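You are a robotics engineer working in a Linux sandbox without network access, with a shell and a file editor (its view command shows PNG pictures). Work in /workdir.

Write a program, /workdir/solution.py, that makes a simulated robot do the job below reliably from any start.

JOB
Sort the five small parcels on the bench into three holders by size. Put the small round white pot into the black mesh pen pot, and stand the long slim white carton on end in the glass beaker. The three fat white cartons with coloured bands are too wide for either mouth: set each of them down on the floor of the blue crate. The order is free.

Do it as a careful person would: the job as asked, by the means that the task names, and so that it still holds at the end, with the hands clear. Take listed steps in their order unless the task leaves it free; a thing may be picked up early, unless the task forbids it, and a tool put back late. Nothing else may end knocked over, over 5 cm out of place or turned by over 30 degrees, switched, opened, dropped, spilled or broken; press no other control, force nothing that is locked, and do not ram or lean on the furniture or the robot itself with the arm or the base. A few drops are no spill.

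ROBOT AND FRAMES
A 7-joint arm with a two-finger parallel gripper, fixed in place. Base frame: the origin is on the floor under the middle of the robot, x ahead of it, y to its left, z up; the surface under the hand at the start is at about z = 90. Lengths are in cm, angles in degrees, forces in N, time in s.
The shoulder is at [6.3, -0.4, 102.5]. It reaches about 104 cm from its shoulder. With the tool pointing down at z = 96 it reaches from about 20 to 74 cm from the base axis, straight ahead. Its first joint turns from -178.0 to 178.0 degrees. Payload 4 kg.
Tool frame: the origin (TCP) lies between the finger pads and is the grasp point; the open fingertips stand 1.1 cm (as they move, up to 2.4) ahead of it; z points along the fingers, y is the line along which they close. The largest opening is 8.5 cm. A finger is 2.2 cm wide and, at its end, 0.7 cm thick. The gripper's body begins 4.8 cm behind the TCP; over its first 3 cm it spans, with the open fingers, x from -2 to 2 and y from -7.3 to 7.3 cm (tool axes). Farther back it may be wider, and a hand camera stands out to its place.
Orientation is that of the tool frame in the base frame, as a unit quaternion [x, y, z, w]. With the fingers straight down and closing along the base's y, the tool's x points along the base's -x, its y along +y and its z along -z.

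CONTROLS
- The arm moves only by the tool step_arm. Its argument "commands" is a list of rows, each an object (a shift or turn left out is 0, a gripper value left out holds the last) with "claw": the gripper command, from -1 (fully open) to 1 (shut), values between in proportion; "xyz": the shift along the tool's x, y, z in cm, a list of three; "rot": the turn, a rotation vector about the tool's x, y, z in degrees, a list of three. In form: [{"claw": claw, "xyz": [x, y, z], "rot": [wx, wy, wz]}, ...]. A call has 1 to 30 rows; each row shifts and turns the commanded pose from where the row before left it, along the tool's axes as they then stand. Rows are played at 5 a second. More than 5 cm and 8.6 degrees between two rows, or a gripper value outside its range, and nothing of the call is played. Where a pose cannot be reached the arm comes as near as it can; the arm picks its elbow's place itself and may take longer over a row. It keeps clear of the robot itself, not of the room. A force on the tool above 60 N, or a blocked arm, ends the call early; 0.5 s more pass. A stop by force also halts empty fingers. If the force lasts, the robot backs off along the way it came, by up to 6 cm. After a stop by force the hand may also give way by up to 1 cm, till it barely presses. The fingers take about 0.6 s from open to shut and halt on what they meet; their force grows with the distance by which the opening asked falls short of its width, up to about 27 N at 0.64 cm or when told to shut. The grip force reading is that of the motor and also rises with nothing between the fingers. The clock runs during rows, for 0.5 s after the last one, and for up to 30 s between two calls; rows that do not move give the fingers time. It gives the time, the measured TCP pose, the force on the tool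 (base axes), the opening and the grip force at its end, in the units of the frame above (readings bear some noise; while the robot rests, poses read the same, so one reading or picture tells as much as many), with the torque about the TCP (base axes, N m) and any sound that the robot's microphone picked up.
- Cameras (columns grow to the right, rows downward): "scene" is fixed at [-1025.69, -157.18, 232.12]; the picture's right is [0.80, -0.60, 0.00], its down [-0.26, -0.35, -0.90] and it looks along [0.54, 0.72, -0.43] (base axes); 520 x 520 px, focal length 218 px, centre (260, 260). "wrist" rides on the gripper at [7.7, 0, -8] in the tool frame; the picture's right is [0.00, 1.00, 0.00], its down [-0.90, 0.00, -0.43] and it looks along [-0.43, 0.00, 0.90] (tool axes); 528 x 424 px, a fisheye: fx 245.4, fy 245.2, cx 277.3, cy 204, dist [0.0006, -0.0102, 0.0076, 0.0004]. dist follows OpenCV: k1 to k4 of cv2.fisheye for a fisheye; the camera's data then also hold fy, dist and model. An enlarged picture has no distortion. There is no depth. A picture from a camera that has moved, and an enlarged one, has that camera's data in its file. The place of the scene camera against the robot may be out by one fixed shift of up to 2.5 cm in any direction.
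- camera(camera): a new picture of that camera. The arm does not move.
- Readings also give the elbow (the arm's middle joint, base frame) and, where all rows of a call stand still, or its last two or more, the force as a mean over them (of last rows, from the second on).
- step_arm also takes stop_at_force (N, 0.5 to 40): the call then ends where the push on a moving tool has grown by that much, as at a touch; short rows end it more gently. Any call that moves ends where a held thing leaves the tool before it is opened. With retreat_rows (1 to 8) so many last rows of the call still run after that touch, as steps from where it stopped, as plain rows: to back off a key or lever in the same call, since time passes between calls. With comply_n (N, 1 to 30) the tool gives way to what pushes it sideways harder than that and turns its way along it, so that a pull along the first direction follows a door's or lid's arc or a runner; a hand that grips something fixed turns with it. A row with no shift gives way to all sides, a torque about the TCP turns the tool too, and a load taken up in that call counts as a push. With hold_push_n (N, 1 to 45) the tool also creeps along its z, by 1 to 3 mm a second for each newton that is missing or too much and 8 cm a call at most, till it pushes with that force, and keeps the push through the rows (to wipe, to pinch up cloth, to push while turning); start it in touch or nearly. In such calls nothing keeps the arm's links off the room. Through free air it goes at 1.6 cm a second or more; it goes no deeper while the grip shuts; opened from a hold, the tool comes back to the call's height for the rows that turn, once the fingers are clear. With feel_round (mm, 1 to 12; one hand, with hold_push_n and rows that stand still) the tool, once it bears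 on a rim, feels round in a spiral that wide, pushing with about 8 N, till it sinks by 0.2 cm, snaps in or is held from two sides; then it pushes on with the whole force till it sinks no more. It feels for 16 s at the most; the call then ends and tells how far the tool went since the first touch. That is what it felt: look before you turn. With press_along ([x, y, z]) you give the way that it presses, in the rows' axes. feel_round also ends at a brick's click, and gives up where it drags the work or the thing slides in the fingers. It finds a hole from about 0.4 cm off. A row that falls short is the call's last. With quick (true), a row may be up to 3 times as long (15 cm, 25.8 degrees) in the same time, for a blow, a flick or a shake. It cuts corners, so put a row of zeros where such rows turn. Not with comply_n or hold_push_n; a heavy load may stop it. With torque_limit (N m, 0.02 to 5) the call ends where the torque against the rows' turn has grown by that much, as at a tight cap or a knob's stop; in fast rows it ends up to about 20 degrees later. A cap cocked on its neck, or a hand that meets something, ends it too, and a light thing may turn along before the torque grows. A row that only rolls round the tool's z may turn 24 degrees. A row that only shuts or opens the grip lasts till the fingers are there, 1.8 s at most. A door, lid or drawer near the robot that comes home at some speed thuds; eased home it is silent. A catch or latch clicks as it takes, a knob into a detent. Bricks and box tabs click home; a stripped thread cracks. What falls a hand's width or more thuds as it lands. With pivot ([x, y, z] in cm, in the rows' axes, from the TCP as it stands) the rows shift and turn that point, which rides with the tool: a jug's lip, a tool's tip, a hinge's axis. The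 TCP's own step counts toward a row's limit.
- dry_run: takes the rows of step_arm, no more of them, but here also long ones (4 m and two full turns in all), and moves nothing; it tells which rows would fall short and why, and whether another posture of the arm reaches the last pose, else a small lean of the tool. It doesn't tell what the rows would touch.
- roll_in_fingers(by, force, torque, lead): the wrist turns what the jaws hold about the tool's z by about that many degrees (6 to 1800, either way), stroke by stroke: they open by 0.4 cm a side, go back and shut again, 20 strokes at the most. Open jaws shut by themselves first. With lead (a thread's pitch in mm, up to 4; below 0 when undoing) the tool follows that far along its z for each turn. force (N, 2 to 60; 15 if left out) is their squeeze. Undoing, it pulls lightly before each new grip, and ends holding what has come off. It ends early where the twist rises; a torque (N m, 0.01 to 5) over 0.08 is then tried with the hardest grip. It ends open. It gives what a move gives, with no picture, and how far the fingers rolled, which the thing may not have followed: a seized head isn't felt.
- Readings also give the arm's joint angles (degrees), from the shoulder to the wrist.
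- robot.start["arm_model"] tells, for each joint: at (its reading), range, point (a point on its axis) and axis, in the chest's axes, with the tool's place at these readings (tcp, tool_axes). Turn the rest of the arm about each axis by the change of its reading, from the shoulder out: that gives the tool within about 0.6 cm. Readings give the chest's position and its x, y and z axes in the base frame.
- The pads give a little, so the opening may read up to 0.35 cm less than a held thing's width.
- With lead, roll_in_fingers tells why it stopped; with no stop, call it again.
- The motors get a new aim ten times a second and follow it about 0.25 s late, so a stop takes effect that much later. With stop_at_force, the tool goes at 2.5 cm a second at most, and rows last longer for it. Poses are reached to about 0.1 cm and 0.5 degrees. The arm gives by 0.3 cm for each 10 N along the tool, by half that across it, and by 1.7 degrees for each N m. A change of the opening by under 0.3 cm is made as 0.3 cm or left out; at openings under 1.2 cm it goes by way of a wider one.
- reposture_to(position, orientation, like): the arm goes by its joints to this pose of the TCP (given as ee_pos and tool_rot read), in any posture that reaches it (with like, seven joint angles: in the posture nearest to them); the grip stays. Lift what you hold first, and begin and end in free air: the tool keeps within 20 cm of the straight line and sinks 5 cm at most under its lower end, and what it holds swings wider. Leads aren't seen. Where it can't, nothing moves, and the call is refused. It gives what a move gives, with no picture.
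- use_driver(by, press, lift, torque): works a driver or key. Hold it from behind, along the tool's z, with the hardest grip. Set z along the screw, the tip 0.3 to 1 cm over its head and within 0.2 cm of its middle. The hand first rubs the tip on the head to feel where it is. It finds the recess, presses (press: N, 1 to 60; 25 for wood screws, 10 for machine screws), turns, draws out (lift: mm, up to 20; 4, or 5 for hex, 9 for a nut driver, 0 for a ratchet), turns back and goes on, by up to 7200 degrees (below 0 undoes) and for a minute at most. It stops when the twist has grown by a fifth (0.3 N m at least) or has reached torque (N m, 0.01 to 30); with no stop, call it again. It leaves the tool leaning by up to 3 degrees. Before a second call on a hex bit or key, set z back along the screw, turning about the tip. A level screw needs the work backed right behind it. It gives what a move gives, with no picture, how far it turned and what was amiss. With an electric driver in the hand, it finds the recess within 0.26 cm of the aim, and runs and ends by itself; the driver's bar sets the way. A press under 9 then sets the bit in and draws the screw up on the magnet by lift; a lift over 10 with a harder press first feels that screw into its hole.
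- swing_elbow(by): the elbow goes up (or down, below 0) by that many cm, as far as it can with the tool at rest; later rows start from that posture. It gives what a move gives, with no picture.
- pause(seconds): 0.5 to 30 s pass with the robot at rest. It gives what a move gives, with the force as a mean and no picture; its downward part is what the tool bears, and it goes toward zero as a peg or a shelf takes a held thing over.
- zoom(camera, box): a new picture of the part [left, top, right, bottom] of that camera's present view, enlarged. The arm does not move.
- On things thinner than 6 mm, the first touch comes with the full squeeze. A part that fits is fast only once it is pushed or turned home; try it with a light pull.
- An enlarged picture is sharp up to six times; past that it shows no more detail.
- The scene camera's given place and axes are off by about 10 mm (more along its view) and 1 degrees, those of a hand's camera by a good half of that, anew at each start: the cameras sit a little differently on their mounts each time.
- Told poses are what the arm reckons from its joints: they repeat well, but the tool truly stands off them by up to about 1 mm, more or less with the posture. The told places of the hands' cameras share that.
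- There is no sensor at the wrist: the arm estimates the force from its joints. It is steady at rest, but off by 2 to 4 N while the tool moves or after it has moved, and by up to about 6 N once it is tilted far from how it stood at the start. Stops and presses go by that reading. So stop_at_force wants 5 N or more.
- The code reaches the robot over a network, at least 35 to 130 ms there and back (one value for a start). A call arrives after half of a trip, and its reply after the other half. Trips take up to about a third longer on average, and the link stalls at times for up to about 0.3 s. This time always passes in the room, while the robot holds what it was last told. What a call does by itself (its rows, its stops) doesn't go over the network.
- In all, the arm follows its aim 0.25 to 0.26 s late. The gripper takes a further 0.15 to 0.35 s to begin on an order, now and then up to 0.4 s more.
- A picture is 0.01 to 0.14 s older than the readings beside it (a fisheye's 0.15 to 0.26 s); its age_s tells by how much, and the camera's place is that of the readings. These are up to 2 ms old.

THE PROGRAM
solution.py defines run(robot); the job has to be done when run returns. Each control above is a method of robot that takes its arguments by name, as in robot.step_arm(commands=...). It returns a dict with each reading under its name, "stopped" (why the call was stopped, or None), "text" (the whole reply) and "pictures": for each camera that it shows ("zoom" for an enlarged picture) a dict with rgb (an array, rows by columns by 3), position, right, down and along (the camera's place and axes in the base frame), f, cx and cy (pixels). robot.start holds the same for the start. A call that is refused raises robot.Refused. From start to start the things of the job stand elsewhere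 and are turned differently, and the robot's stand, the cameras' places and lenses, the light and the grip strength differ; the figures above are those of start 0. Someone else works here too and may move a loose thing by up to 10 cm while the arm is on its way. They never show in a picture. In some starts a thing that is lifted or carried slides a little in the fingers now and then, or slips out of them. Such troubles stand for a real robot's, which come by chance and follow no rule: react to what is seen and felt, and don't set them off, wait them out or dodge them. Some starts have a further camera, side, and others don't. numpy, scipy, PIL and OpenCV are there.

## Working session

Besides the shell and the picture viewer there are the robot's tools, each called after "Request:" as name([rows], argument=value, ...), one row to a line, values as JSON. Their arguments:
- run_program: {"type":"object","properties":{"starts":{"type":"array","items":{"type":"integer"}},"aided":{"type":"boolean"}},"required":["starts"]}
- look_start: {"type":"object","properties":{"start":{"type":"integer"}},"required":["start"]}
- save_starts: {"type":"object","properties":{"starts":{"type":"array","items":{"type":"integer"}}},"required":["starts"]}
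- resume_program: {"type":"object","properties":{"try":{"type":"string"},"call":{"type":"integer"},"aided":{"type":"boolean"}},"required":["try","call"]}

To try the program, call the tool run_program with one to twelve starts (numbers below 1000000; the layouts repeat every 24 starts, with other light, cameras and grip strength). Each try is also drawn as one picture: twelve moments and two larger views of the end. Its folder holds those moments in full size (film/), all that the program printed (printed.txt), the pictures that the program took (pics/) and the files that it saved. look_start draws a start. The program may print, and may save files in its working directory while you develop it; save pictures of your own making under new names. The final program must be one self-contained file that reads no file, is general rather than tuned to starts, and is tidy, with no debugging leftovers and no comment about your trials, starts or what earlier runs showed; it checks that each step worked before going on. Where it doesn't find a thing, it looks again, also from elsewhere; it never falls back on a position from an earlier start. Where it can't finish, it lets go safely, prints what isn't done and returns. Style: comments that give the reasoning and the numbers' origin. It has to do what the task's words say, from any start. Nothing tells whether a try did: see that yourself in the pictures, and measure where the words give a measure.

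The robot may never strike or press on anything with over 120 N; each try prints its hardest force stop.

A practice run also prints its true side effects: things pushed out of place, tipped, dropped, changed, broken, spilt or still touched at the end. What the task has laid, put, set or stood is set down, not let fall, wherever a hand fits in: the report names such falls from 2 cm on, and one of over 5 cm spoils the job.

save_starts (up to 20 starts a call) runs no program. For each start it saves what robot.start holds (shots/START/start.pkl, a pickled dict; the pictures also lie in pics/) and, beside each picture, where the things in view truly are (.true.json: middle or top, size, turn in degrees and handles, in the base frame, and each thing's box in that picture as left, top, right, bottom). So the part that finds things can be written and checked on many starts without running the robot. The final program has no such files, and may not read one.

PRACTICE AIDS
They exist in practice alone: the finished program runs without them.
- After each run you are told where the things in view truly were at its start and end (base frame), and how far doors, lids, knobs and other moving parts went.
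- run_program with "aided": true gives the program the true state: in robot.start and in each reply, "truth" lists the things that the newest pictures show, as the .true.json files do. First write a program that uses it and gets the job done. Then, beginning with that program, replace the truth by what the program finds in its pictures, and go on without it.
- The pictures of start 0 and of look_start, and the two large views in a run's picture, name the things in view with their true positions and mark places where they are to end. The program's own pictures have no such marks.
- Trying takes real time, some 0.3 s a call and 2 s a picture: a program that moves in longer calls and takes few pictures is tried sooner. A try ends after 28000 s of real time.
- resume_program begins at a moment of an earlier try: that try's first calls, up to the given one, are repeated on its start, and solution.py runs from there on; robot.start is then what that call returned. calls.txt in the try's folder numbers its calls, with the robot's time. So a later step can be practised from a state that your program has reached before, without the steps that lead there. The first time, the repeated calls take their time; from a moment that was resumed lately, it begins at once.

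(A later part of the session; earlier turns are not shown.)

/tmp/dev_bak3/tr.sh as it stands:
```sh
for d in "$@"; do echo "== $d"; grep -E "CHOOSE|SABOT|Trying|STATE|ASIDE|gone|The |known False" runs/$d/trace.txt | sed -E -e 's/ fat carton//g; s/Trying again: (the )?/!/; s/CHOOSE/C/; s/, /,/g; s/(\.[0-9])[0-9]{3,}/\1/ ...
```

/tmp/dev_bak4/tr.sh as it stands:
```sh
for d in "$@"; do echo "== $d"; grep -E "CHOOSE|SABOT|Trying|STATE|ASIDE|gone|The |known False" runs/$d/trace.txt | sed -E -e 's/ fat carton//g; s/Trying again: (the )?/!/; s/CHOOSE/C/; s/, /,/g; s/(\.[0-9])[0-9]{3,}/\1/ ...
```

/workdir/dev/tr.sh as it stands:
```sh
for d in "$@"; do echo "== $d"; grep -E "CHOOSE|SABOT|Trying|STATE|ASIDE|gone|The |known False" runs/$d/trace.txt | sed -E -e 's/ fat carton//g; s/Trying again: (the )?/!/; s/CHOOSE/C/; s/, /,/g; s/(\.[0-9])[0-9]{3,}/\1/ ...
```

Request:
run_program(starts=[134,105,59,60,62,64], aided=true)

```text
start 134: the program ran to its end; ended at 283 s after 179 calls; force stops 0; side effects: none; picture: runs/024_start134/film.png
truly, at the start (base frame, cm): weighing pot middle [65.9, 4.8, 92.6], turned -86.0 degrees; pen pot middle [84.1, 7.3, 94.9], turned -2.0 degrees; tube cap box middle [58.3, -0.2, 92.0], turned 17.0 degrees; beaker middle [85.7, -13.6, 95.5], turned -103.0 degrees; sealing ring box middle [49.4, 24.3, 94.2], turned 159.0 degrees; incoming sample crate top [48.0, 48.7, 90.5], turned 0.0 degrees; lens tissue box middle [37.9, 21.2, 94.2], turned 161.0 degrees; syringe filter box middle [34.3, -14.3, 94.2], turned -63.0 degrees
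truly, at the end (base frame, cm): weighing pot middle [84.5, 7.2, 93.0], turned -72.0 degrees; pen pot middle [84.1, 7.3, 94.9], turned -2.0 degrees; tube cap box middle [85.8, -13.6, 95.4], turned 79.0 degrees; beaker middle [85.7, -13.6, 95.5], turned -103.0 degrees; sealing ring box middle [42.8, 48.7, 94.7], turned -89.0 degrees; lens tissue box middle [54.0, 37.9, 94.7], turned -180.0 degrees; syringe filter box middle [42.6, 37.7, 94.7], turned 91.0 degrees
truly, parts that move: third bench unit top drawer slides from 0 (shut) to 380 (open) mm: 0 at the start, 0 to 0 on the way, 0 at the end
All five parcels are sorted.

start 105: the program ran to its end; ended at 451 s after 263 calls; force stops 0; side effects: none; picture: runs/024_start105/film.png
truly, at the start (base frame, cm): weighing pot middle [58.4, 8.2, 92.6], turned -117.0 degrees; pen pot middle [60.4, -5.6, 94.9], turned 124.0 degrees; tube cap box middle [48.2, -12.6, 92.0], turned 178.0 degrees; beaker middle [89.0, 7.0, 95.5], turned 82.0 degrees; sealing ring box middle [59.1, 20.2, 94.2], turned 105.0 degrees; incoming sample crate top [46.0, 45.0, 90.5], turned 0.0 degrees; lens tissue box middle [29.2, 17.7, 94.2], turned 137.0 degrees; syringe filter box middle [46.6, 12.6, 94.2], turned -98.0 degrees
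truly, at the end (base frame, cm): weighing pot middle [60.5, -6.0, 93.0], turned -147.0 degrees; pen pot middle [60.4, -5.7, 94.9], turned 124.0 degrees; tube cap box middle [89.0, 7.4, 95.4], turned 176.0 degrees; beaker middle [89.0, 7.0, 95.5], turned 82.0 degrees; sealing ring box middle [52.1, 34.1, 94.7], turned 1.0 degrees; incoming sample crate top [46.0, 45.0, 90.5], turned 0.0 degrees; lens tissue box middle [39.7, 45.3, 94.7], turned -90.0 degrees; syringe filter box middle [39.8, 34.4, 94.7], turned -90.0 degrees
All five parcels are sorted.

start 59: the program ran to its end; ended at 631 s after 387 calls; force stops 0; side effects: none; picture: runs/024_start59/film.png
truly, at the start (base frame, cm): weighing pot middle [51.6, 9.5, 92.6], turned 1.0 degrees; pen pot middle [90.2, -3.2, 94.9], turned 56.0 degrees; tube cap box middle [57.3, -9.7, 92.0], turned 130.0 degrees; beaker middle [76.2, 3.1, 95.5], turned -166.0 degrees; sealing ring box middle [62.0, 10.7, 94.2], turned -90.0 degrees; incoming sample crate top [53.0, 38.7, 90.5], turned 0.0 degrees; lens tissue box middle [43.0, 14.3, 94.2], turned -86.0 degrees; syringe filter box middle [41.5, -8.6, 94.2], turned -35.0 degrees
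truly, at the end (base frame, cm): weighing pot middle [90.2, -3.4, 93.0], turned -101.0 degrees; pen pot middle [90.2, -3.2, 94.9], turned 56.0 degrees; tube cap box middle [76.9, 3.3, 95.4], turned -178.0 degrees; beaker middle [76.2, 3.1, 95.5], turned -166.0 degrees; sealing ring box middle [58.9, 27.8, 94.7], turned -180.0 degrees; incoming sample crate top [53.0, 38.8, 90.5], turned 0.0 degrees; lens tissue box middle [45.2, 25.8, 94.7], turned 180.0 degrees; syringe filter box middle [47.7, 38.4, 94.7], turned 1.0 degrees
All five parcels are sorted.

start 60: the program ran to its end; ended at 414 s after 252 calls; force stops 0; side effects: none; picture: runs/024_start60/film.png
truly, at the start (base frame, cm): weighing pot middle [76.4, -0.3, 92.6], turned -17.0 degrees; pen pot middle [88.0, 1.6, 94.9], turned -154.0 degrees; tube cap box middle [68.9, 4.7, 92.0], turned -179.0 degrees; beaker middle [74.4, -11.7, 95.5], turned 42.0 degrees; sealing ring box middle [58.8, 20.6, 94.2], turned -28.0 degrees; incoming sample crate top [52.0, 45.0, 90.5], turned 0.0 degrees; lens tissue box middle [34.3, 18.3, 94.2], turned 9.0 degrees; syringe filter box middle [35.7, -3.8, 94.2], turned -28.0 degrees; incoming sample crate middle [52.0, 45.0, 93.5], turned -90.0 degrees
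truly, at the end (base frame, cm): weighing pot middle [88.6, 1.5, 93.0], turned -16.0 degrees; pen pot middle [88.0, 1.6, 94.9], turned -154.0 degrees; tube cap box middle [74.4, -11.6, 95.4], turned -171.0 degrees; beaker middle [74.4, -11.7, 95.5], turned 42.0 degrees; sealing ring box middle [46.3, 34.7, 94.7], turned 0.0 degrees; incoming sample crate top [52.0, 45.0, 90.5], turned 0.0 degrees; lens tissue box middle [46.3, 45.6, 94.7], turned 91.0 degrees; syringe filter box middle [57.9, 34.8, 94.7], turned 0.0 degrees
truly, parts that move: third bench unit top drawer slides from 0 (shut) to 380 (open) mm: 0 at the start, 0 to 0 on the way, 0 at the end
All five parcels are sorted.

start 62: the program ran to its end; ended at 476 s after 304 calls; force stops 0; side effects: none; picture: runs/024_start62/film.png
truly, at the start (base frame, cm): weighing pot middle [65.9, 4.8, 92.6], turned -86.0 degrees; pen pot middle [84.1, 7.3, 94.9], turned -2.0 degrees; tube cap box middle [58.3, -0.2, 92.0], turned 17.0 degrees; beaker middle [85.7, -13.6, 95.5], turned -103.0 degrees; sealing ring box middle [49.4, 24.3, 94.2], turned 159.0 degrees; incoming sample crate top [48.0, 48.7, 90.5], turned 0.0 degrees; lens tissue box middle [37.9, 21.2, 94.2], turned 161.0 degrees; syringe filter box middle [34.3, -14.3, 94.2], turned -63.0 degrees
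truly, at the end (base frame, cm): weighing pot middle [84.2, 8.0, 93.0], turned -76.0 degrees; pen pot middle [84.1, 7.8, 94.9], turned -4.0 degrees; tube cap box middle [91.0, -1.8, 92.0], turned -171.0 degrees; beaker middle [85.7, -13.6, 95.5], turned -103.0 degrees; sealing ring box middle [41.9, 48.7, 94.7], turned -90.0 degrees; incoming sample crate top [48.0, 48.7, 90.5], turned 0.0 degrees; lens tissue box middle [53.9, 38.3, 94.7], turned -180.0 degrees; syringe filter box middle [42.2, 38.3, 94.7], turned 91.0 degrees
Not done: slim carton

start 64: the program ran to its end; ended at 424 s after 267 calls; force stops 0; side effects: salt pot on the floor; picture: runs/024_start64/film.png
truly, at the start (base frame, cm): weighing pot middle [58.7, -10.4, 92.6], turned 58.0 degrees; pen pot middle [87.6, 17.5, 94.9], turned 52.0 degrees; tube cap box middle [53.7, -0.1, 92.0], turned -45.0 degrees; beaker middle [78.3, -9.2, 95.5], turned 13.0 degrees; sealing ring box middle [62.0, 22.9, 94.2], turned 4.0 degrees; incoming sample crate top [48.0, 54.1, 90.5], turned 0.0 degrees; lens tissue box middle [41.4, 20.3, 94.2], turned 151.0 degrees; syringe filter box middle [54.6, 10.6, 94.2], turned -157.0 degrees
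truly, at the end (base frame, cm): weighing pot middle [44.5, -60.8, 2.4], turned 165.0 degrees; pen pot middle [87.6, 17.5, 94.9], turned 52.0 degrees; tube cap box middle [79.2, -9.6, 95.4], turned 80.0 degrees; beaker middle [78.3, -9.2, 95.5], turned 14.0 degrees; sealing ring box middle [42.1, 54.2, 94.7], turned 90.0 degrees; incoming sample crate top [48.0, 54.1, 90.5], turned 0.0 degrees; lens tissue box middle [41.9, 43.6, 94.7], turned -89.0 degrees; syringe filter box middle [53.6, 42.9, 94.7], turned -180.0 degrees
The pot cannot be found.
Not done: pot
```

```bash
cd /workdir && sh dev/tr.sh 024_start62 024_start64 024_start105 024_start59 | grep -v "^C [0-9.]*s ('\(first\|second\|third\)'.*holder')$" | cut -c1-260; grep -B14 -A3 "pot slipped" runs/024_start64/trace.txt | grep -v "^   [a-z ]*:" | cut -c1-170 | tail -22; grep -h "in cup" runs/024_*/trace.txt | cut -c10-70 | tr '\n' ';'
```

```text
== 024_start62
C 0.0s ('first',[0,0,0,3.6,6,4.2],3.4,8.4,'holder')|!first slipped out.|STATE 12s []
C 0.0s ('first',[0,0,0,3.6,6,4.2],3.4,8.4,'holder')|!first slipped out.|STATE 11s []
C 1.4s ('pot',[30,0,0.5,0.7,3.5,2.6],9.7,5.9,'holder')|STATE straightened [  8.   3.  -3.  71.   0. 105. -11.]
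C 0.3s ('slim carton',[45,0,0.5,1.6,4,5],8.3,6.4,'holder')|!slim carton slipped out.|STATE 10s []
C 0.3s ('slim carton',[45,0,0.5,1.6,4,5],8.2,6.4,'holder')|!slim carton slipped out.|STATE 10s [('tube',[57.2,-10.4,92],90)]
C 0.2s ('slim carton',[50,0,0.5,1.6,4,5],9.9,6.4,'holder')|PUT ASIDE True 0|SABOTAGE 3|!slim carton slipped out.|STATE 9s []
C 0.2s ('DRAG','slim carton',array([5.,0.,0.]))|STATE 12s []
C 0.3s None
C 0.3s None|
== 024_start64
C 0.1s ('third',[12,0,0.4,3.4,6,4.2],3,8.4,'holder')|STATE straightened [  5.   3.  -6.  71.   0. 106. -10.]|!third slipped out.|STATE 12s []
C 1.1s ('pot',[35,0,0.5,0.7,3.5,2.6],11.3,5.9,'holder')|!pot slipped out.|The pot cannot be found.|STATE 115s [('weig',[44.5,-60.8,2.4],90)]
C 0.4s ('slim carton',[45,0,0.5,1.6,4,5],8.6,6.4,'holder')
C 0.0s None
C 0.0s None|
== 024_start105
C 0.2s ('third',[0,0,0,3.6,6,4.2],1.7,8.4,'holder')|!third slipped out.|STATE 12s []
C 4.1s ('pot',[0,0,0,1.3,3.5,2.6],5.9,5.9,'holder')
C 0.3s ('slim carton',[45,0,0.5,1.6,4,5],9,6.4,'holder')|SABOTAGE 9|!slim carton slipped out.|STATE 68s [('tube',[64.7,15.1,92],90)]
C 0.1s ('slim carton',[45,0,0.5,1.6,4,5],10.3,6.4,'holder')
C 0.0s None
C 0.0s None|
== 024_start59
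C 0.2s ('third',[0,0,0,3.6,6,4.2],1.7,8.4,'holder')|!third slipped out.|STATE 12s []
C 1.7s ('pot',[40,0,0.5,0.6,3.5,2.6],12.8,5.9,'holder')
C 0.5s ('slim carton',[45,0,0.5,1.6,4,5],8.3,6.4,'holder')|STATE MISMATCH second [47.74 27.59 94.75] 0 1.09 [45.2,25.7,94.7] 0|SABOTAGE 6|!slim carton slipped out.|STATE 13s [('tube',[62.8,11.5,92],180)]
C 0.4s ('slim carton',[45,0,0.5,1.6,4,5],7.9,6.4,'holder')|STATE MISMATCH second [45.43 23.73 94.75] 0 0.53 [45.2,25.7,94.7] 0|SABOTAGE 15|!slim carton slipped out.|STATE 10s []
C 0.5s ('slim carton',[12,0,0.3,2.4,4,2],2.3,6.4,'bench')|STATE MISMATCH second [45.43 23.73 94.75] 0 0.53 [45.2,25.7,94.7] 0
C 0.4s ('slim carton',[45,0,0.5,1.6,4,5],8.4,6.4,'holder')|STATE MISMATCH second [45.43 23.73 94.75] 0 0.53 [45.2,25.7,94.7] 0|SABOTAGE 6|!slim carton slipped out.|STATE 10s [('tube',[53.4,15,92],90)]
C 0.5s ('slim carton',[24,0,-1,2.2,4,2],7.3,5,'bench')|STATE MISMATCH second [45.38 24.04 94.75] 0 0.54 [45.2,25.7,94.7] 0|!slim carton slipped out.|STATE 11s [('tube',[53.4,15.1,92],90)]
C 0.6s ('slim carton',[0,0,0,2.6,4,2],2.6,5,'bench')|STATE MISMATCH crate [53.55 39.29 93.45] 0 0.69 [53,38.7,93.5] 0|STATE MISMATCH second [45.33 24.26 94.75] 0 0.5 [45.2,25.7,94.7] 0|!fingers met something at the slim carton.|STATE 10s [('tube',[53.4,15.1,92
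C 0.6s ('slim carton',[12,0,0.3,2.4,4,2],3.2,5,'bench')|STATE MISMATCH crate [53.5  39.35 93.45] 0 0.74 [53,38.7,93.5] 0|STATE MISMATCH second [45.32 24.81 94.75] 0 0.61 [45.2,25.7,94.7] 0
C 0.4s ('slim carton',[45,0,0.5,1.6,4,5],8.4,6.4,'holder')|STATE MISMATCH second [45.19 23.94 94.75] 0 0.72 [45.2,25.8,94.7] 0
C 0.0s None|STATE MISMATCH second [45.19 23.94 94.75] 0 0.72 [45.2,25.8,94.7] 0
C 0.0s None|
CHOOSE 1.1s ('pot', [35.0, 0.0, 0.5, 0.7190659200138492, 3.5, 2.6], 11.3, 5.9, 'holder')
  open_to 5.90 -> 5.93 f 0.1
  look 32 t=208 at [ 57.72 -10.18 104.87] j [ -6.   9.   4. 107.   7.  29. -11.] w 5.93
  lower to [ 57.93 -10.2   98.91] short 0.02 off [-0.05 -0.02  0.02] F [-0.8, -0.8, -2.5]
  look 33 t=212 at [ 57.88 -10.22  98.97] j [ -7.  14.   4. 113.   6.  18. -10.] w 5.93
  lower to [ 57.87 -10.18  98.91] short 0.06 off [ 0.01 -0.04  0.06] F [-0.8, -0.8, -2.5]
  lower to [ 57.87 -10.18  96.44] short -0.02 off [ 0.01 -0.02 -0.02] F [-0.4, -1.0, -2.0]
  open_to 2.95 -> 3.51 f 22.4
  look 34 t=218 at [ 57.87 -10.2   96.41] j [ -5.  16.   5. 116.   7.  13. -11.] w 3.51
      STOP step_arm stopped in row 10: the held thing left the tool; the commanded pose is now the measured one [57.84, -10.15, 107.31] [1.0, -0.4, -1.6] 2.92
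      SOUND heard: thud
Trying again: the pot slipped out.
      TRUTH weighing pot [44.7, -60.7, 3.7] 152.0 -> [44.5, -60.8, 2.4] tilt 90 [-1.0, 5.8]
  open_to 8.50 -> 8.46 f 0.0
  look 35 t=226 at [ 63.34  -0.04 111.48] j [ 14.  22.   7.  71.  15.  69. -47.] w 8.46
('pot',) {'pot'};('slim carton',) {'pot'};('slim carton',) {'slim carton', 'pot'};('pot',) {'pot'};('slim carton',) {'pot', 'slim carton'};('pot',) {'pot'};('slim carton',) {'slim carton', 'pot'};('pot',) {'pot'};('slim carton',) {'pot', 'slim carton'};('pot',) {'pot'};('pot',) set();('slim carton',) {'slim carton'};
```

```bash
cd /workdir; ls; ls dev; wc -l dev/[a-f]_*.py; cat dev/mk.sh; grep -n "def " dev/e_plan.py dev/f_job.py
```

```text
dev
pics
runs
shots
solution.py
start0
a_head.py
b_arm.py
c_shapes.py
cal.pkl
d_see.py
e_plan.py
f_job.py
kin0.py
lint.py
mk.sh
mont.py
ov.py
p1.py
p2.py
p3.py
p4.py
p5.py
p6.py
t_askew.py
t_cal.py
t_cal2.py
t_chart.py
t_cup.py
t_dim.py
t_err.py
t_face.py
t_first.py
t_hold.py
t_hold2.py
t_hold3.py
t_ink.py
t_ink2.py
t_ink3.py
t_inst.py
t_job.py
t_mask.py
t_ov.py
t_plan.py
t_rank.py
t_route.py
t_route2.py
t_see.py
t_seek.py
t_shape.py
tr.sh
z_log.py
   73 dev/a_head.py
  109 dev/b_arm.py
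  183 dev/c_shapes.py
  589 dev/d_see.py
  374 dev/e_plan.py
  534 dev/f_job.py
 1862 total
cd /workdir; cat dev/a_head.py dev/b_arm.py dev/c_shapes.py dev/d_see.py dev/e_plan.py dev/f_job.py $1 > solution.py; python3 -c "import ast;ast.parse(open('solution.py').read())"
dev/e_plan.py:14:    def __init__(self, linkage, things, landmarks):
dev/e_plan.py:21:    def without(self, name):
dev/e_plan.py:24:    def inland(self, place):
dev/e_plan.py:28:    def hazard(self, place):
dev/e_plan.py:38:    def balls(self, pose, width, load):
dev/e_plan.py:44:    def lowest(self, pose, width, load=None):
dev/e_plan.py:48:    def clearance(self, pose, width, load=None):
dev/e_plan.py:69:    def descent(self, pose, width, load, over):
dev/e_plan.py:88:    def levelled(self, poses, bow, width, load):
dev/e_plan.py:101:    def route(self, start, goal, width, load):
dev/e_plan.py:107:        def detours(q, pose):
dev/e_plan.py:112:        def priced(poses):
dev/e_plan.py:119:        def leg(a, b, bows=()):
dev/e_plan.py:128:        def stub(a, b):
dev/e_plan.py:151:    def __init__(self, thing, stance, lean, roll, ahead, depth, cost=0.0):
dev/e_plan.py:161:    def tool(self, thing):
dev/e_plan.py:165:def level_grips(thing):
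dev/e_plan.py:178:def righting_grips(thing):
dev/e_plan.py:190:def slim_grips(thing):
dev/e_plan.py:200:def pot_grips(thing):
dev/e_plan.py:208:def final_grips(thing):
dev/e_plan.py:218:def strain(linkage, pose):
dev/e_plan.py:224:def plan_pick(room, thing, grip):
dev/e_plan.py:240:def plan_set_down(room, load, grip, spots, yaws, over, stance=None):
dev/e_plan.py:263:def onto_bench(spots, yaws=range(0, 360, 30), stance=None):
dev/e_plan.py:268:def plan_crate(room, load, grip, crate):
dev/e_plan.py:281:def plan_cup(room, load, grip, cup):
dev/e_plan.py:319:def plan_transfer(room, thing, grips, plan_put):
dev/e_plan.py:342:def plan_drag(room, thing):
dev/e_plan.py:348:    def gap(shift):
dev/f_job.py:31:    def __init__(self, robot):
dev/f_job.py:48:    def load(self):
dev/f_job.py:53:    def room(self):
dev/f_job.py:56:    def others(self, name):
dev/f_job.py:59:    def carried(self):
dev/f_job.py:64:    def posture(self):
dev/f_job.py:71:    def holds(self, grip):
dev/f_job.py:75:    def rest(self):
dev/f_job.py:82:    def move(self, path, speed, **options):
dev/f_job.py:89:    def travel(self, pose):
dev/f_job.py:101:    def lower(self, pose):
dev/f_job.py:106:    def rise(self):
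dev/f_job.py:115:    def straighten(self):
dev/f_job.py:125:    def view(self, picture):
dev/f_job.py:128:    def look(self):
dev/f_job.py:136:    def look_from(self, pose):
dev/f_job.py:142:    def look_at(self, spot, offset, radius, height):
dev/f_job.py:160:    def survey(self, attempt=0):
dev/f_job.py:165:    def first_survey(self):
dev/f_job.py:182:    def chart(self, views):
dev/f_job.py:195:    def best_pose(self, name, views, low, high):
dev/f_job.py:209:    def seek(self, name, views, low, high, margin=1.0):
dev/f_job.py:216:    def track(self, views, names):
dev/f_job.py:239:    def check_round(self, spot):
dev/f_job.py:252:    def search_round(self, name, place):
dev/f_job.py:265:    def find_missing(self):
dev/f_job.py:283:    def check_cup(self, name):
dev/f_job.py:306:    def in_crate(self, thing):
dev/f_job.py:309:    def is_done(self, name):
dev/f_job.py:316:    def into_holder(self, room, load, grip):
dev/f_job.py:320:    def free_spots(self, name, near):
dev/f_job.py:334:    def plan(self, room, thing, grips, plan_put):
dev/f_job.py:341:    def plan_progress(self, thing):
dev/f_job.py:349:    def plan_shift(self, thing):
dev/f_job.py:357:    def plan_drag(self, thing):
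dev/f_job.py:360:    def choose(self):
dev/f_job.py:378:    def fetch(self, transfer):
dev/f_job.py:405:    def drag(self, plan):
dev/f_job.py:418:    def put_aside(self):
dev/f_job.py:432:    def plan_put(self):
dev/f_job.py:437:    def beside(self, hover, cup, view):
dev/f_job.py:448:    def deliver(self):
dev/f_job.py:482:    def work(self):
dev/f_job.py:511:    def let_go(self):
dev/f_job.py:526:def run(robot):
```

```bash
cd /workdir; cat dev/e_plan.py
```

```text
# ---------------------------------------------------------------- planning

SAFE_HEIGHT = BENCH + 12.5   # clear of every loose thing (the beaker is 11 high), wherever it is moved
SNUG = 0.2                   # least room for the fingers: sight and arm are each good to about 0.1
RELEASE = 0.35               # inside a cup the jaws open only this much wider than their load
GREATEST_FALL = 4.5          # in a cup too narrow for the hand; a fall over 5 would spoil the job


class Room:
    """What the hand, its load and the forearm have to keep clear of."""

    def __init__(self, linkage, things, landmarks):
        self.linkage, self.things, self.landmarks = linkage, list(things), landmarks
        self.hull = cv2.convexHull(np.array(landmarks, np.float32)) if landmarks else None
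        # Posts and a board begin just behind the instrument's back, a bottle 20 to the left of the crate.
        self.back = min([t.place[0] + 19 for t in self.things if t.shape is INSTRUMENT], default=np.inf)
        self.left = min([t.place[1] + 35 for t in self.things if t.shape is CRATE], default=np.inf)

    def without(self, name):
        return Room(self.linkage, [t for t in self.things if t.name != name], self.landmarks)

    def inland(self, place):
        """How far a place lies within the part that is known to be bench; negative outside."""
        return cv2.pointPolygonTest(self.hull, (float(place[0]), float(place[1])), True)

    def hazard(self, place):
        """How much harm a load would do that fell from a place: off the bench, onto a cup or onto a parcel."""
        tumble = 0.4 * max(place[2] - BENCH, 10)     # how far it may go astray: 6 to 7 from the safe height
        harm = tumble / 3 + 4 * np.clip(1 - self.inland(place) / tumble, 0, 2)
        for thing in self.things:
            if thing.shape not in (CRATE, INSTRUMENT):
                near = np.clip((tumble + 4.5 - np.linalg.norm((thing.place - place)[:2])) / 5, 0, 1)
                harm += near * (4 if thing.shape.see_through else 2)
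        return harm

    def balls(self, pose, width, load):
        centres, radii = hand_balls(round(width, 1))
        if load:
            centres, radii = np.vstack([centres, load.skin]), np.append(radii, np.zeros(len(load.skin)))
        return carry(pose, centres), radii

    def lowest(self, pose, width, load=None):
        centres, radii = self.balls(pose, width, load)
        return (centres[:, 2] - radii).min()

    def clearance(self, pose, width, load=None):
        """The least gap, counted up to 3; negative if something is touched or the pose is out of reach."""
        q = self.linkage.solve(pose)
        if q is None:
            return -1.0
        centres, radii = self.balls(pose, width, load)
        elbow, shoulder = self.linkage.elbow(q), self.linkage.shoulder
        # The arm halts when the hand comes within about 7 of the axis of its own upper arm or column.
        own = min((off_line(centres, shoulder, end) - radii).min() for end in (elbow, shoulder - 30 * UP)) - 8
        # The forearm is 4.5 thick, and the arm may hold its elbow a little aside.
        forearm = np.linspace(pose[1] - self.linkage.hand * pose[0][:, 2], elbow, 6)
        centres, radii = np.vstack([centres, forearm]), np.append(radii, np.linspace(6, 9, 6))
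        gap = min(3.0, own, (centres[:, 2] - radii)[radii > 0].min() - BENCH,
                  ([self.back, self.left] - centres[:, :2] - radii[:, None]).min())
        for thing in self.things:
            near = np.linalg.norm(centres - thing.place, axis=1) - radii < np.linalg.norm(thing.shape.half) + 3
            if near.any():
                # The instrument's outline is only known to some millimetres.
                gap = min(gap, (thing.distance(centres[near]) - radii[near]).min() - 0.7 * (thing.shape is INSTRUMENT))
        return gap

    def descent(self, pose, width, load, over):
        """The way straight down to a pose, as (pose to start from, least gap); None if it is barred.

        It starts at the safe height, or, at the end of the reach, at least with everything above over.
        """
        if self.linkage.posture(pose) is None:
            return None
        lowest = self.lowest(pose, width, load)
        for height in np.linspace(max(SAFE_HEIGHT, over), over, 4):
            hover = lifted(pose, height - lowest)
            if self.linkage.posture(hover) is not None:
                gap = 3.0
                for rise in np.linspace(0, height - lowest, 8):
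                    gap = min(gap, self.clearance(lifted(pose, rise), width, load))
                    if gap < 0.5 * SNUG:
                        return None
                return hover, gap
        return None

    def levelled(self, poses, bow, width, load):
        """A path with the same ends and turning that runs level, bowed to one side; None if it is out of reach."""
        first, last, count = poses[0][1], poses[-1][1], len(poses)
        aside = np.outer(np.sin(np.linspace(0, np.pi, count)), bow * unit(np.cross(UP, last - first)))
        poses = [(R, place) for (R, _), place in zip(poses, np.linspace(first, last, count) + aside)]
        lowest = np.array([self.lowest(pose, width, load) for pose in poses])
        poses = list(map(lifted, poses, np.linspace(lowest[0], lowest[-1], count) - lowest))
        linkage = self.linkage
        postures = [linkage.solve(poses[0]), *map(linkage.posture, poses[1:-1]), linkage.solve(poses[-1])]
        # A jump from one posture to the next means that a joint would have to swing round.
        smooth = all(q is not None for q in postures) and np.abs(np.diff(postures, axis=0)).max() < 12
        return poses if smooth else None

    def route(self, start, goal, width, load):
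        """Legs (lists of poses) from one posture to another: direct, or up and round."""
        linkage = self.linkage
        ends = [linkage.pose(q) for q in (start, goal)]
        gap = min([1.6] + [self.clearance(pose, width, load) for pose in ends]) - 0.1

        def detours(q, pose):
            raised = [linkage.posture(lifted(pose, height)) for height in (3, 7, 14)]
            tucked = np.array([q[0], -10, 75, q[3] / 2, 85, q[5]])     # hand high and near the base
            return [q] + [r for r in raised if r is not None] + [q + s * (tucked - q) for s in (0.15, 0.3, 0.6, 1)]

        def priced(poses):
            # Ways below the safe height count for more, since things may have been moved.
            sag = np.array([max(0, SAFE_HEIGHT - 0.5 - self.lowest(pose, width, load)) for pose in poses[1:]])
            steps = np.array([rows_needed(p, q) for p, q in zip(poses, poses[1:])])
            harm = np.array([self.hazard(carry(pose, load.place)) if load else 1 for pose in poses[1:]])
            return (steps * (3 * sag + harm)).sum() + 3, poses

        def leg(a, b, bows=()):
            """The cheapest free way between two postures: straight by the joints, or level with one of some bows."""
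            ways = [[linkage.pose(q) for q in np.linspace(a, b, int(np.abs(b - a).max() / 2.5) + 2)]]
            ways += filter(None, [self.levelled(ways[0], bow, width, load) for bow in bows])
            for cost, poses in sorted(map(priced, ways), key=lambda way: way[0]):
                if all(self.clearance(pose, width, load) >= gap for pose in poses):
                    return cost, poses
            return np.inf, None

        def stub(a, b):
            return (0.0, []) if a is b else leg(a, b)

        outs = [(q, *stub(start, q)) for q in detours(start, ends[0])]
        ins = [(q, *stub(q, goal)) for q in detours(goal, ends[1])]
        best_cost, best = np.inf, None
        pairs = sorted(itertools.product(outs, ins), key=lambda pair: pair[0][1] + pair[1][1])
        for (a, cost_a, out), (b, cost_b, into) in pairs:
            if cost_a + cost_b + (2 if load else 1) * rows_needed(linkage.pose(a), linkage.pose(b)) + 3 < best_cost:
                cost, middle = leg(a, b, (0, -5, 5, -10, 10, -15, 15) if load else ())
                if cost_a + cost + cost_b < best_cost:
                    best_cost, best = cost_a + cost + cost_b, [poses for poses in (out, middle, into) if poses]
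        return best


class Grip:
    """A way to hold a thing, laid out for the thing as it is to stand when it is set down.

    stance turns the thing's own axes to that standing frame. There the jaws close along y, the
    tool leans toward +x, and the middle of the fingertips lies ahead of the thing's axis and
    depth under its top.
    """

    def __init__(self, thing, stance, lean, roll, ahead, depth, cost=0.0):
        half = thing.shape.extent(stance)
        by_cap = thing.shape is POT and stance[2, 2] > 0.5 and depth < CAP_HEIGHT
        self.stance, self.cost = stance, cost
        self.width = 2 * (POT.steps[1][0] if by_cap else half[1])
        R = aim(lean, 0, roll)
        tcp = np.array([ahead, 0, half[2] - depth]) - fingertip(self.width) * R[:, 2]
        self.load = thing.at(inverse((stance.T @ R, stance.T @ tcp)))      # the thing in the tool frame
        self.form = lean, roll, round(ahead, 1), depth, round(self.width, 1), round(half[2], 1)

    def tool(self, thing):
        return compose(thing.pose, inverse(self.load.pose))


def level_grips(thing):
    """Grips from above on a thing that keeps its present side up. Leaning extends the reach."""
    # Up to 3.6 the fingers are thin enough to pass between neighbours.
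    depth = min(3.6, 1.3 * thing.shape.extent(thing.stance)[2])
    for yaw, lean, shift in itertools.product(range(0, 360, 90), (0, 12, 24, 36), (0, -1.5, 1.5)):
        stance = turn(yaw * UP) @ thing.stance
        half = thing.shape.extent(stance)
        if 2 * half[1] < WIDEST - 0.4 and abs(shift) < half[0] - 1.5:
            sink = depth - 0.8 * np.sin(np.radians(lean))
            ahead = shift + 0.5 * sink * np.tan(np.radians(lean))
            yield Grip(thing, stance, lean, 0, ahead, sink, lean / 24 + abs(shift) + 4 * (half[1] > 3.5))


def righting_grips(thing):
    """Grips that give a tipped thing a quarter turn toward upright: the tool leans one way, then the other."""
    turns = [np.eye(3)] if thing.pose[0][2, 2] > -0.5 else [turn([0, 90, 0]), turn([0, -90, 0])]
    yaws = range(0, 360, 90) if thing.pose[0][2, 2] > -0.5 else (0, 180)
    spins = range(0, 360, 30) if thing.shape.is_round and thing.pose[0][2, 2] < -0.5 else (0,)
    for R, yaw, spin, lean, roll in itertools.product(turns, yaws, spins, (45, 35, 55), (0, 180)):
        stance = turn(yaw * UP) @ R @ turn(spin * UP)
        half = thing.shape.extent(stance)
        # The fingertips reach 3 past both faces of the near corner, which then just clears the finger links.
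        yield Grip(thing, stance, lean, roll, min(0, 3 - half[0]), min(3, half[2]), 2 + abs(lean - 45) / 15)


def slim_grips(thing):
    """Grips on one end of the slim carton, so that little of the hand has to enter the beaker.

    A lying carton is taken with the tool leaning by 90 degrees less the lean over the beaker.
    """
    for end, side, lean, roll in itertools.product((-90, 90), range(0, 360, 90), (0, 12, *range(25, 56, 5)), (0, 180)):
        stance = turn(side * UP) @ turn([end, 0, 0])
        yield Grip(thing, stance, lean, roll, min(lean / 60, 0.5), 1.6, abs(lean - 40) / 15 if lean > 12 else 0)


def pot_grips(thing):
    """Grips on the pot's cap, with the pads' lowest corner (1.1 off their middle) just over its shoulder."""
    for yaw, lean, roll in itertools.product(range(0, 360, 15), range(0, 56, 5), (0, 180)):
        if roll == 0 or thing.pose[0][2, 2] < 0.5:
            depth = CAP_HEIGHT - 0.3 - 1.1 * np.sin(np.radians(lean))
            yield Grip(thing, turn(yaw * UP), lean, roll, min(lean / 60, 0.5), depth, lean / 30)


def final_grips(thing):
    """The grips by which a parcel can go straight to its holder."""
    if thing.shape is FAT:
        return level_grips(thing) if thing.upright else righting_grips(thing) if thing.pose[0][2, 2] > -0.5 else []
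    return slim_grips(thing) if thing.shape is SLIM else pot_grips(thing)


Move = collections.namedtuple("Move", "cost pose hover opening fall", defaults=(0.0,))


def strain(linkage, pose):
    """A small cost for postures far from the arm's easy middle."""
    q = linkage.solve(pose)
    return (q[3] / 90) ** 2 + (q[5] / 170) ** 2 + max(0, 30 - q[2]) / 30


def plan_pick(room, thing, grip):
    """The way down to a grip with the widest opening that the neighbours allow."""
    pose = grip.tool(thing)
    if abs(pose[0][2, 1]) > (0.4 if thing.askew else 0.05) or pose[0][2, 2] > -0.4:      # jaws level, fingers downward
        return None
    moves = []
    for spare in (2.4, 1.7, 1.0):
        opening = min(grip.width + spare, WIDEST)
        way = room.descent(pose, opening, None, thing.top + 1.5)
        if way and way[1] > SNUG - 0.05:
            moves.append(Move(0.6 / min(way[1], 1.0) + strain(room.linkage, pose), pose, way[0], opening))
            if way[1] > 0.7:
                break
    return min(moves, key=lambda move: move.cost, default=None)


def plan_set_down(room, load, grip, spots, yaws, over, stance=None):
    """The best way to stand the load on one of some spots (x, y, height of the floor)."""
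    stance = grip.stance if stance is None else stance
    half = load.shape.extent(stance)
    opening = min(grip.width + 1.4, WIDEST)
    options = []
    for spot, (yaw, cost) in itertools.product(spots, yaws):
        pose = compose((turn(yaw * UP) @ stance, spot + half[2] * UP), inverse(load.pose))
        if room.linkage.posture(pose) is not None:
            options.append((cost + strain(room.linkage, pose), pose))
    best = None
    for cost, pose in sorted(options, key=lambda option: option[0]):
        if best and cost > best.cost:
            break
        # The gaps are judged from 1 cm up, where the floor itself no longer counts.
        way = room.descent(lifted(pose, 1.0), opening, load, over)
        if way and way[1] > 0.6 and room.clearance(pose, opening) > 0.3:
            starts_low = way[0][1][2] - pose[1][2] < SAFE_HEIGHT - BENCH - 1
            move = Move(cost + 3 * (1 - min(way[1], 1)) + starts_low, pose, way[0], opening)
            best = min(best or move, move, key=lambda m: m.cost)
    return best


def onto_bench(spots, yaws=range(0, 360, 30), stance=None):
    """A planner that stands a load on the bench, at one of some spots and turns."""
    return functools.partial(plan_set_down, spots=spots, yaws=[(yaw, 0) for yaw in yaws], over=BENCH + 4, stance=stance)


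def plan_crate(room, load, grip, crate):
    """Six spots leave room for the fingers round each carton, however it is turned; the rest are spares."""
    yaw = bearing(crate.pose[0][:, 0])
    yaws = [(yaw + a, 0.7 * (a % 90 > 0)) for a in range(0, 360, 45)]
    floor = HOLDER_FLOOR - CRATE.half[2]
    for xs, ys in (((-5.8, 5.8), (-10.8, 0, 10.8)), ((-6.5, -3, 0, 3, 6.5), np.linspace(-11.5, 11.5, 7))):
        spots = carry(crate.pose, np.array([(x, y, floor) for x in xs for y in ys]))
        move = plan_set_down(room, load, grip, spots, yaws, crate.top + 1.5)
        if move:
            return move
    return None


def plan_cup(room, load, grip, cup):
    """Lower the load as far into a cup as the fingers fit, with room to open them.

    Leaning fingers go deeper if the load is moved away from the side that they come from.
    """
    opening = grip.width + RELEASE
    half = load.shape.extent(grip.stance)
    stand = (BENCH + HOLDER_FLOOR + half[2]) * UP
    centres, radii = hand_balls(round(opening, 1))
    probe = cup.at((np.eye(3), cup.place * UP))
    entries = []
    for tilt, shift in itertools.product((0, -5, 5, -10, 10), np.arange(-0.4, 1.1, 0.2)):
        pose = compose((turn([0, tilt, 0]) @ grip.stance, stand + [shift, 0, 0]), inverse(load.pose))
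        # The load itself should pass the rim with more to spare than the fingers.
        if np.hypot(*carry(pose, load.skin)[:, :2].T).max() > cup.shape.bore - 0.65:
            continue
        falls = np.arange(GREATEST_FALL, 0.05, -0.1)
        hand = carry(pose, centres[centres[:, 2] > -9]) + falls[:, None, None] * UP
        fits = np.cumprod((probe.distance(hand) - radii[centres[:, 2] > -9]).min(1) > SNUG) > 0
        if fits[0]:
            fall = falls[fits][-1]
            entries.append((2 * fall + abs(tilt) / 3 + 0.4 * abs(shift), lifted(pose, fall), fall, tilt))
    # For each tilt only the deepest entry is worth trying from all sides.
    entries = {tilt: (cost, pose, fall) for cost, pose, fall, tilt in sorted(entries, key=lambda e: -e[0])}
    best, others = None, room.without(cup.name)
    for (cost, entry, fall), yaw in itertools.product(entries.values(), range(0, 360, 10)):
        pose = compose((turn(yaw * UP), cup.place * [1, 1, 0]), entry)
        if room.linkage.posture(pose) is not None and (not best or cost + strain(room.linkage, pose) < best.cost):
            way = others.descent(pose, opening, load, cup.top + 1.0)
            if way and way[1] > 0.5:
                move = Move(cost + strain(room.linkage, pose) + 1.5 / min(way[1], 1.5), pose, way[0], opening, fall)
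                best = min(best or move, move, key=lambda m: m.cost)
    return best


Transfer = collections.namedtuple("Transfer", "cost thing grip pick put plan_put")


def plan_transfer(room, thing, grips, plan_put):
    """The cheapest grip that can be both taken and put down, or None."""
    puts, best_cost, best = {}, np.inf, None
    for grip in sorted(grips, key=lambda grip: grip.cost):
        if grip.cost > best_cost or puts.get(grip.form, True) is None:
            continue
        pick = plan_pick(room, thing, grip)
        if pick:
            if grip.form not in puts:
                puts[grip.form] = plan_put(room.without(thing.name), grip.load, grip)
            put = puts[grip.form]
            if put and grip.cost + pick.cost + put.cost < best_cost:
                best_cost = grip.cost + pick.cost + put.cost
                # What stands nearest to its goal goes first, so that less is carried over other things.
                way = np.linalg.norm(carry(put.pose, grip.load.place) - thing.place)
                best = Transfer(best_cost + 0.05 * way, thing, grip, pick, put, plan_put)
    return best


Drag = collections.namedtuple("Drag", "cost thing press hover shift")
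DRAG_OPENING = 1.5      # both fingertips then fit on the pot's cap


def plan_drag(room, thing):
    """Fingertips on its top draw a hemmed-in parcel to where it has more room, but not toward the bench's edge."""
    room, inland = room.without(thing.name), min(0, room.inland(thing.place))
    # Gaps are measured 4 over the bench, and so count up to the 3.5 down to the crate's floor.
    outline = thing.skin * [1, 1, 0] + (BENCH + 4) * UP

    def gap(shift):
        return min([3.4] + [other.distance(outline + shift).min() for other in room.things])

    shifts, now = [], gap(np.zeros(3))
    for distance, side in itertools.product((2, 3.5, 5, 7, 10), range(0, 360, 30)):
        shift = distance * heading(side)
        gaps = [gap(share * shift) for share in np.linspace(0, 1, int(distance) + 1)]
        if min(gaps) > min(now, 0.6) - 0.1 and gaps[-1] > now + 0.5 and room.inland(thing.place + shift) >= inland:
            shifts.append((0.1 * distance - gaps[-1], shift))
    for cost, shift in sorted(shifts, key=lambda option: option[0])[:8]:
        # A carton that is drawn by a point behind its middle does not tip.
        touch = np.append(thing.skin[thing.skin[:, 2] > thing.top - 0.3, :2].mean(0), thing.top)
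        touch -= unit(shift) * (not thing.shape.is_round and not thing.askew)
        if thing.rolls:       # the fingertips run off a rolling pot after about 4, so it goes in stages
            shift = unit(shift) * min(3.5, np.linalg.norm(shift))
        ways = []
        for lean, azimuth, roll in itertools.product((0, 15, 30), range(0, 360, 30), range(0, 360, 90)):
            # A leaning tool touches with its lowest edge, 1.1 off its axis.
            R = aim(lean, azimuth, roll)
            press = R, touch + 1.1 * R[:, :2] @ np.sign(R[2, :2].round(2)) - fingertip(DRAG_OPENING) * R[:, 2]
            ends = [room.descent((R, press[1] + s), DRAG_OPENING, None, thing.top + 1.5) for s in (0, shift)]
            if all(ends) and (least := min(end[1] for end in ends)) > 0.4:
                effort = lean / 30 + 1 / least + strain(room.linkage, press)
                ways.append(Drag(cost + effort, thing, press, ends[0][0], shift))
        if ways:
            return min(ways, key=lambda way: way.cost)
    return None
```

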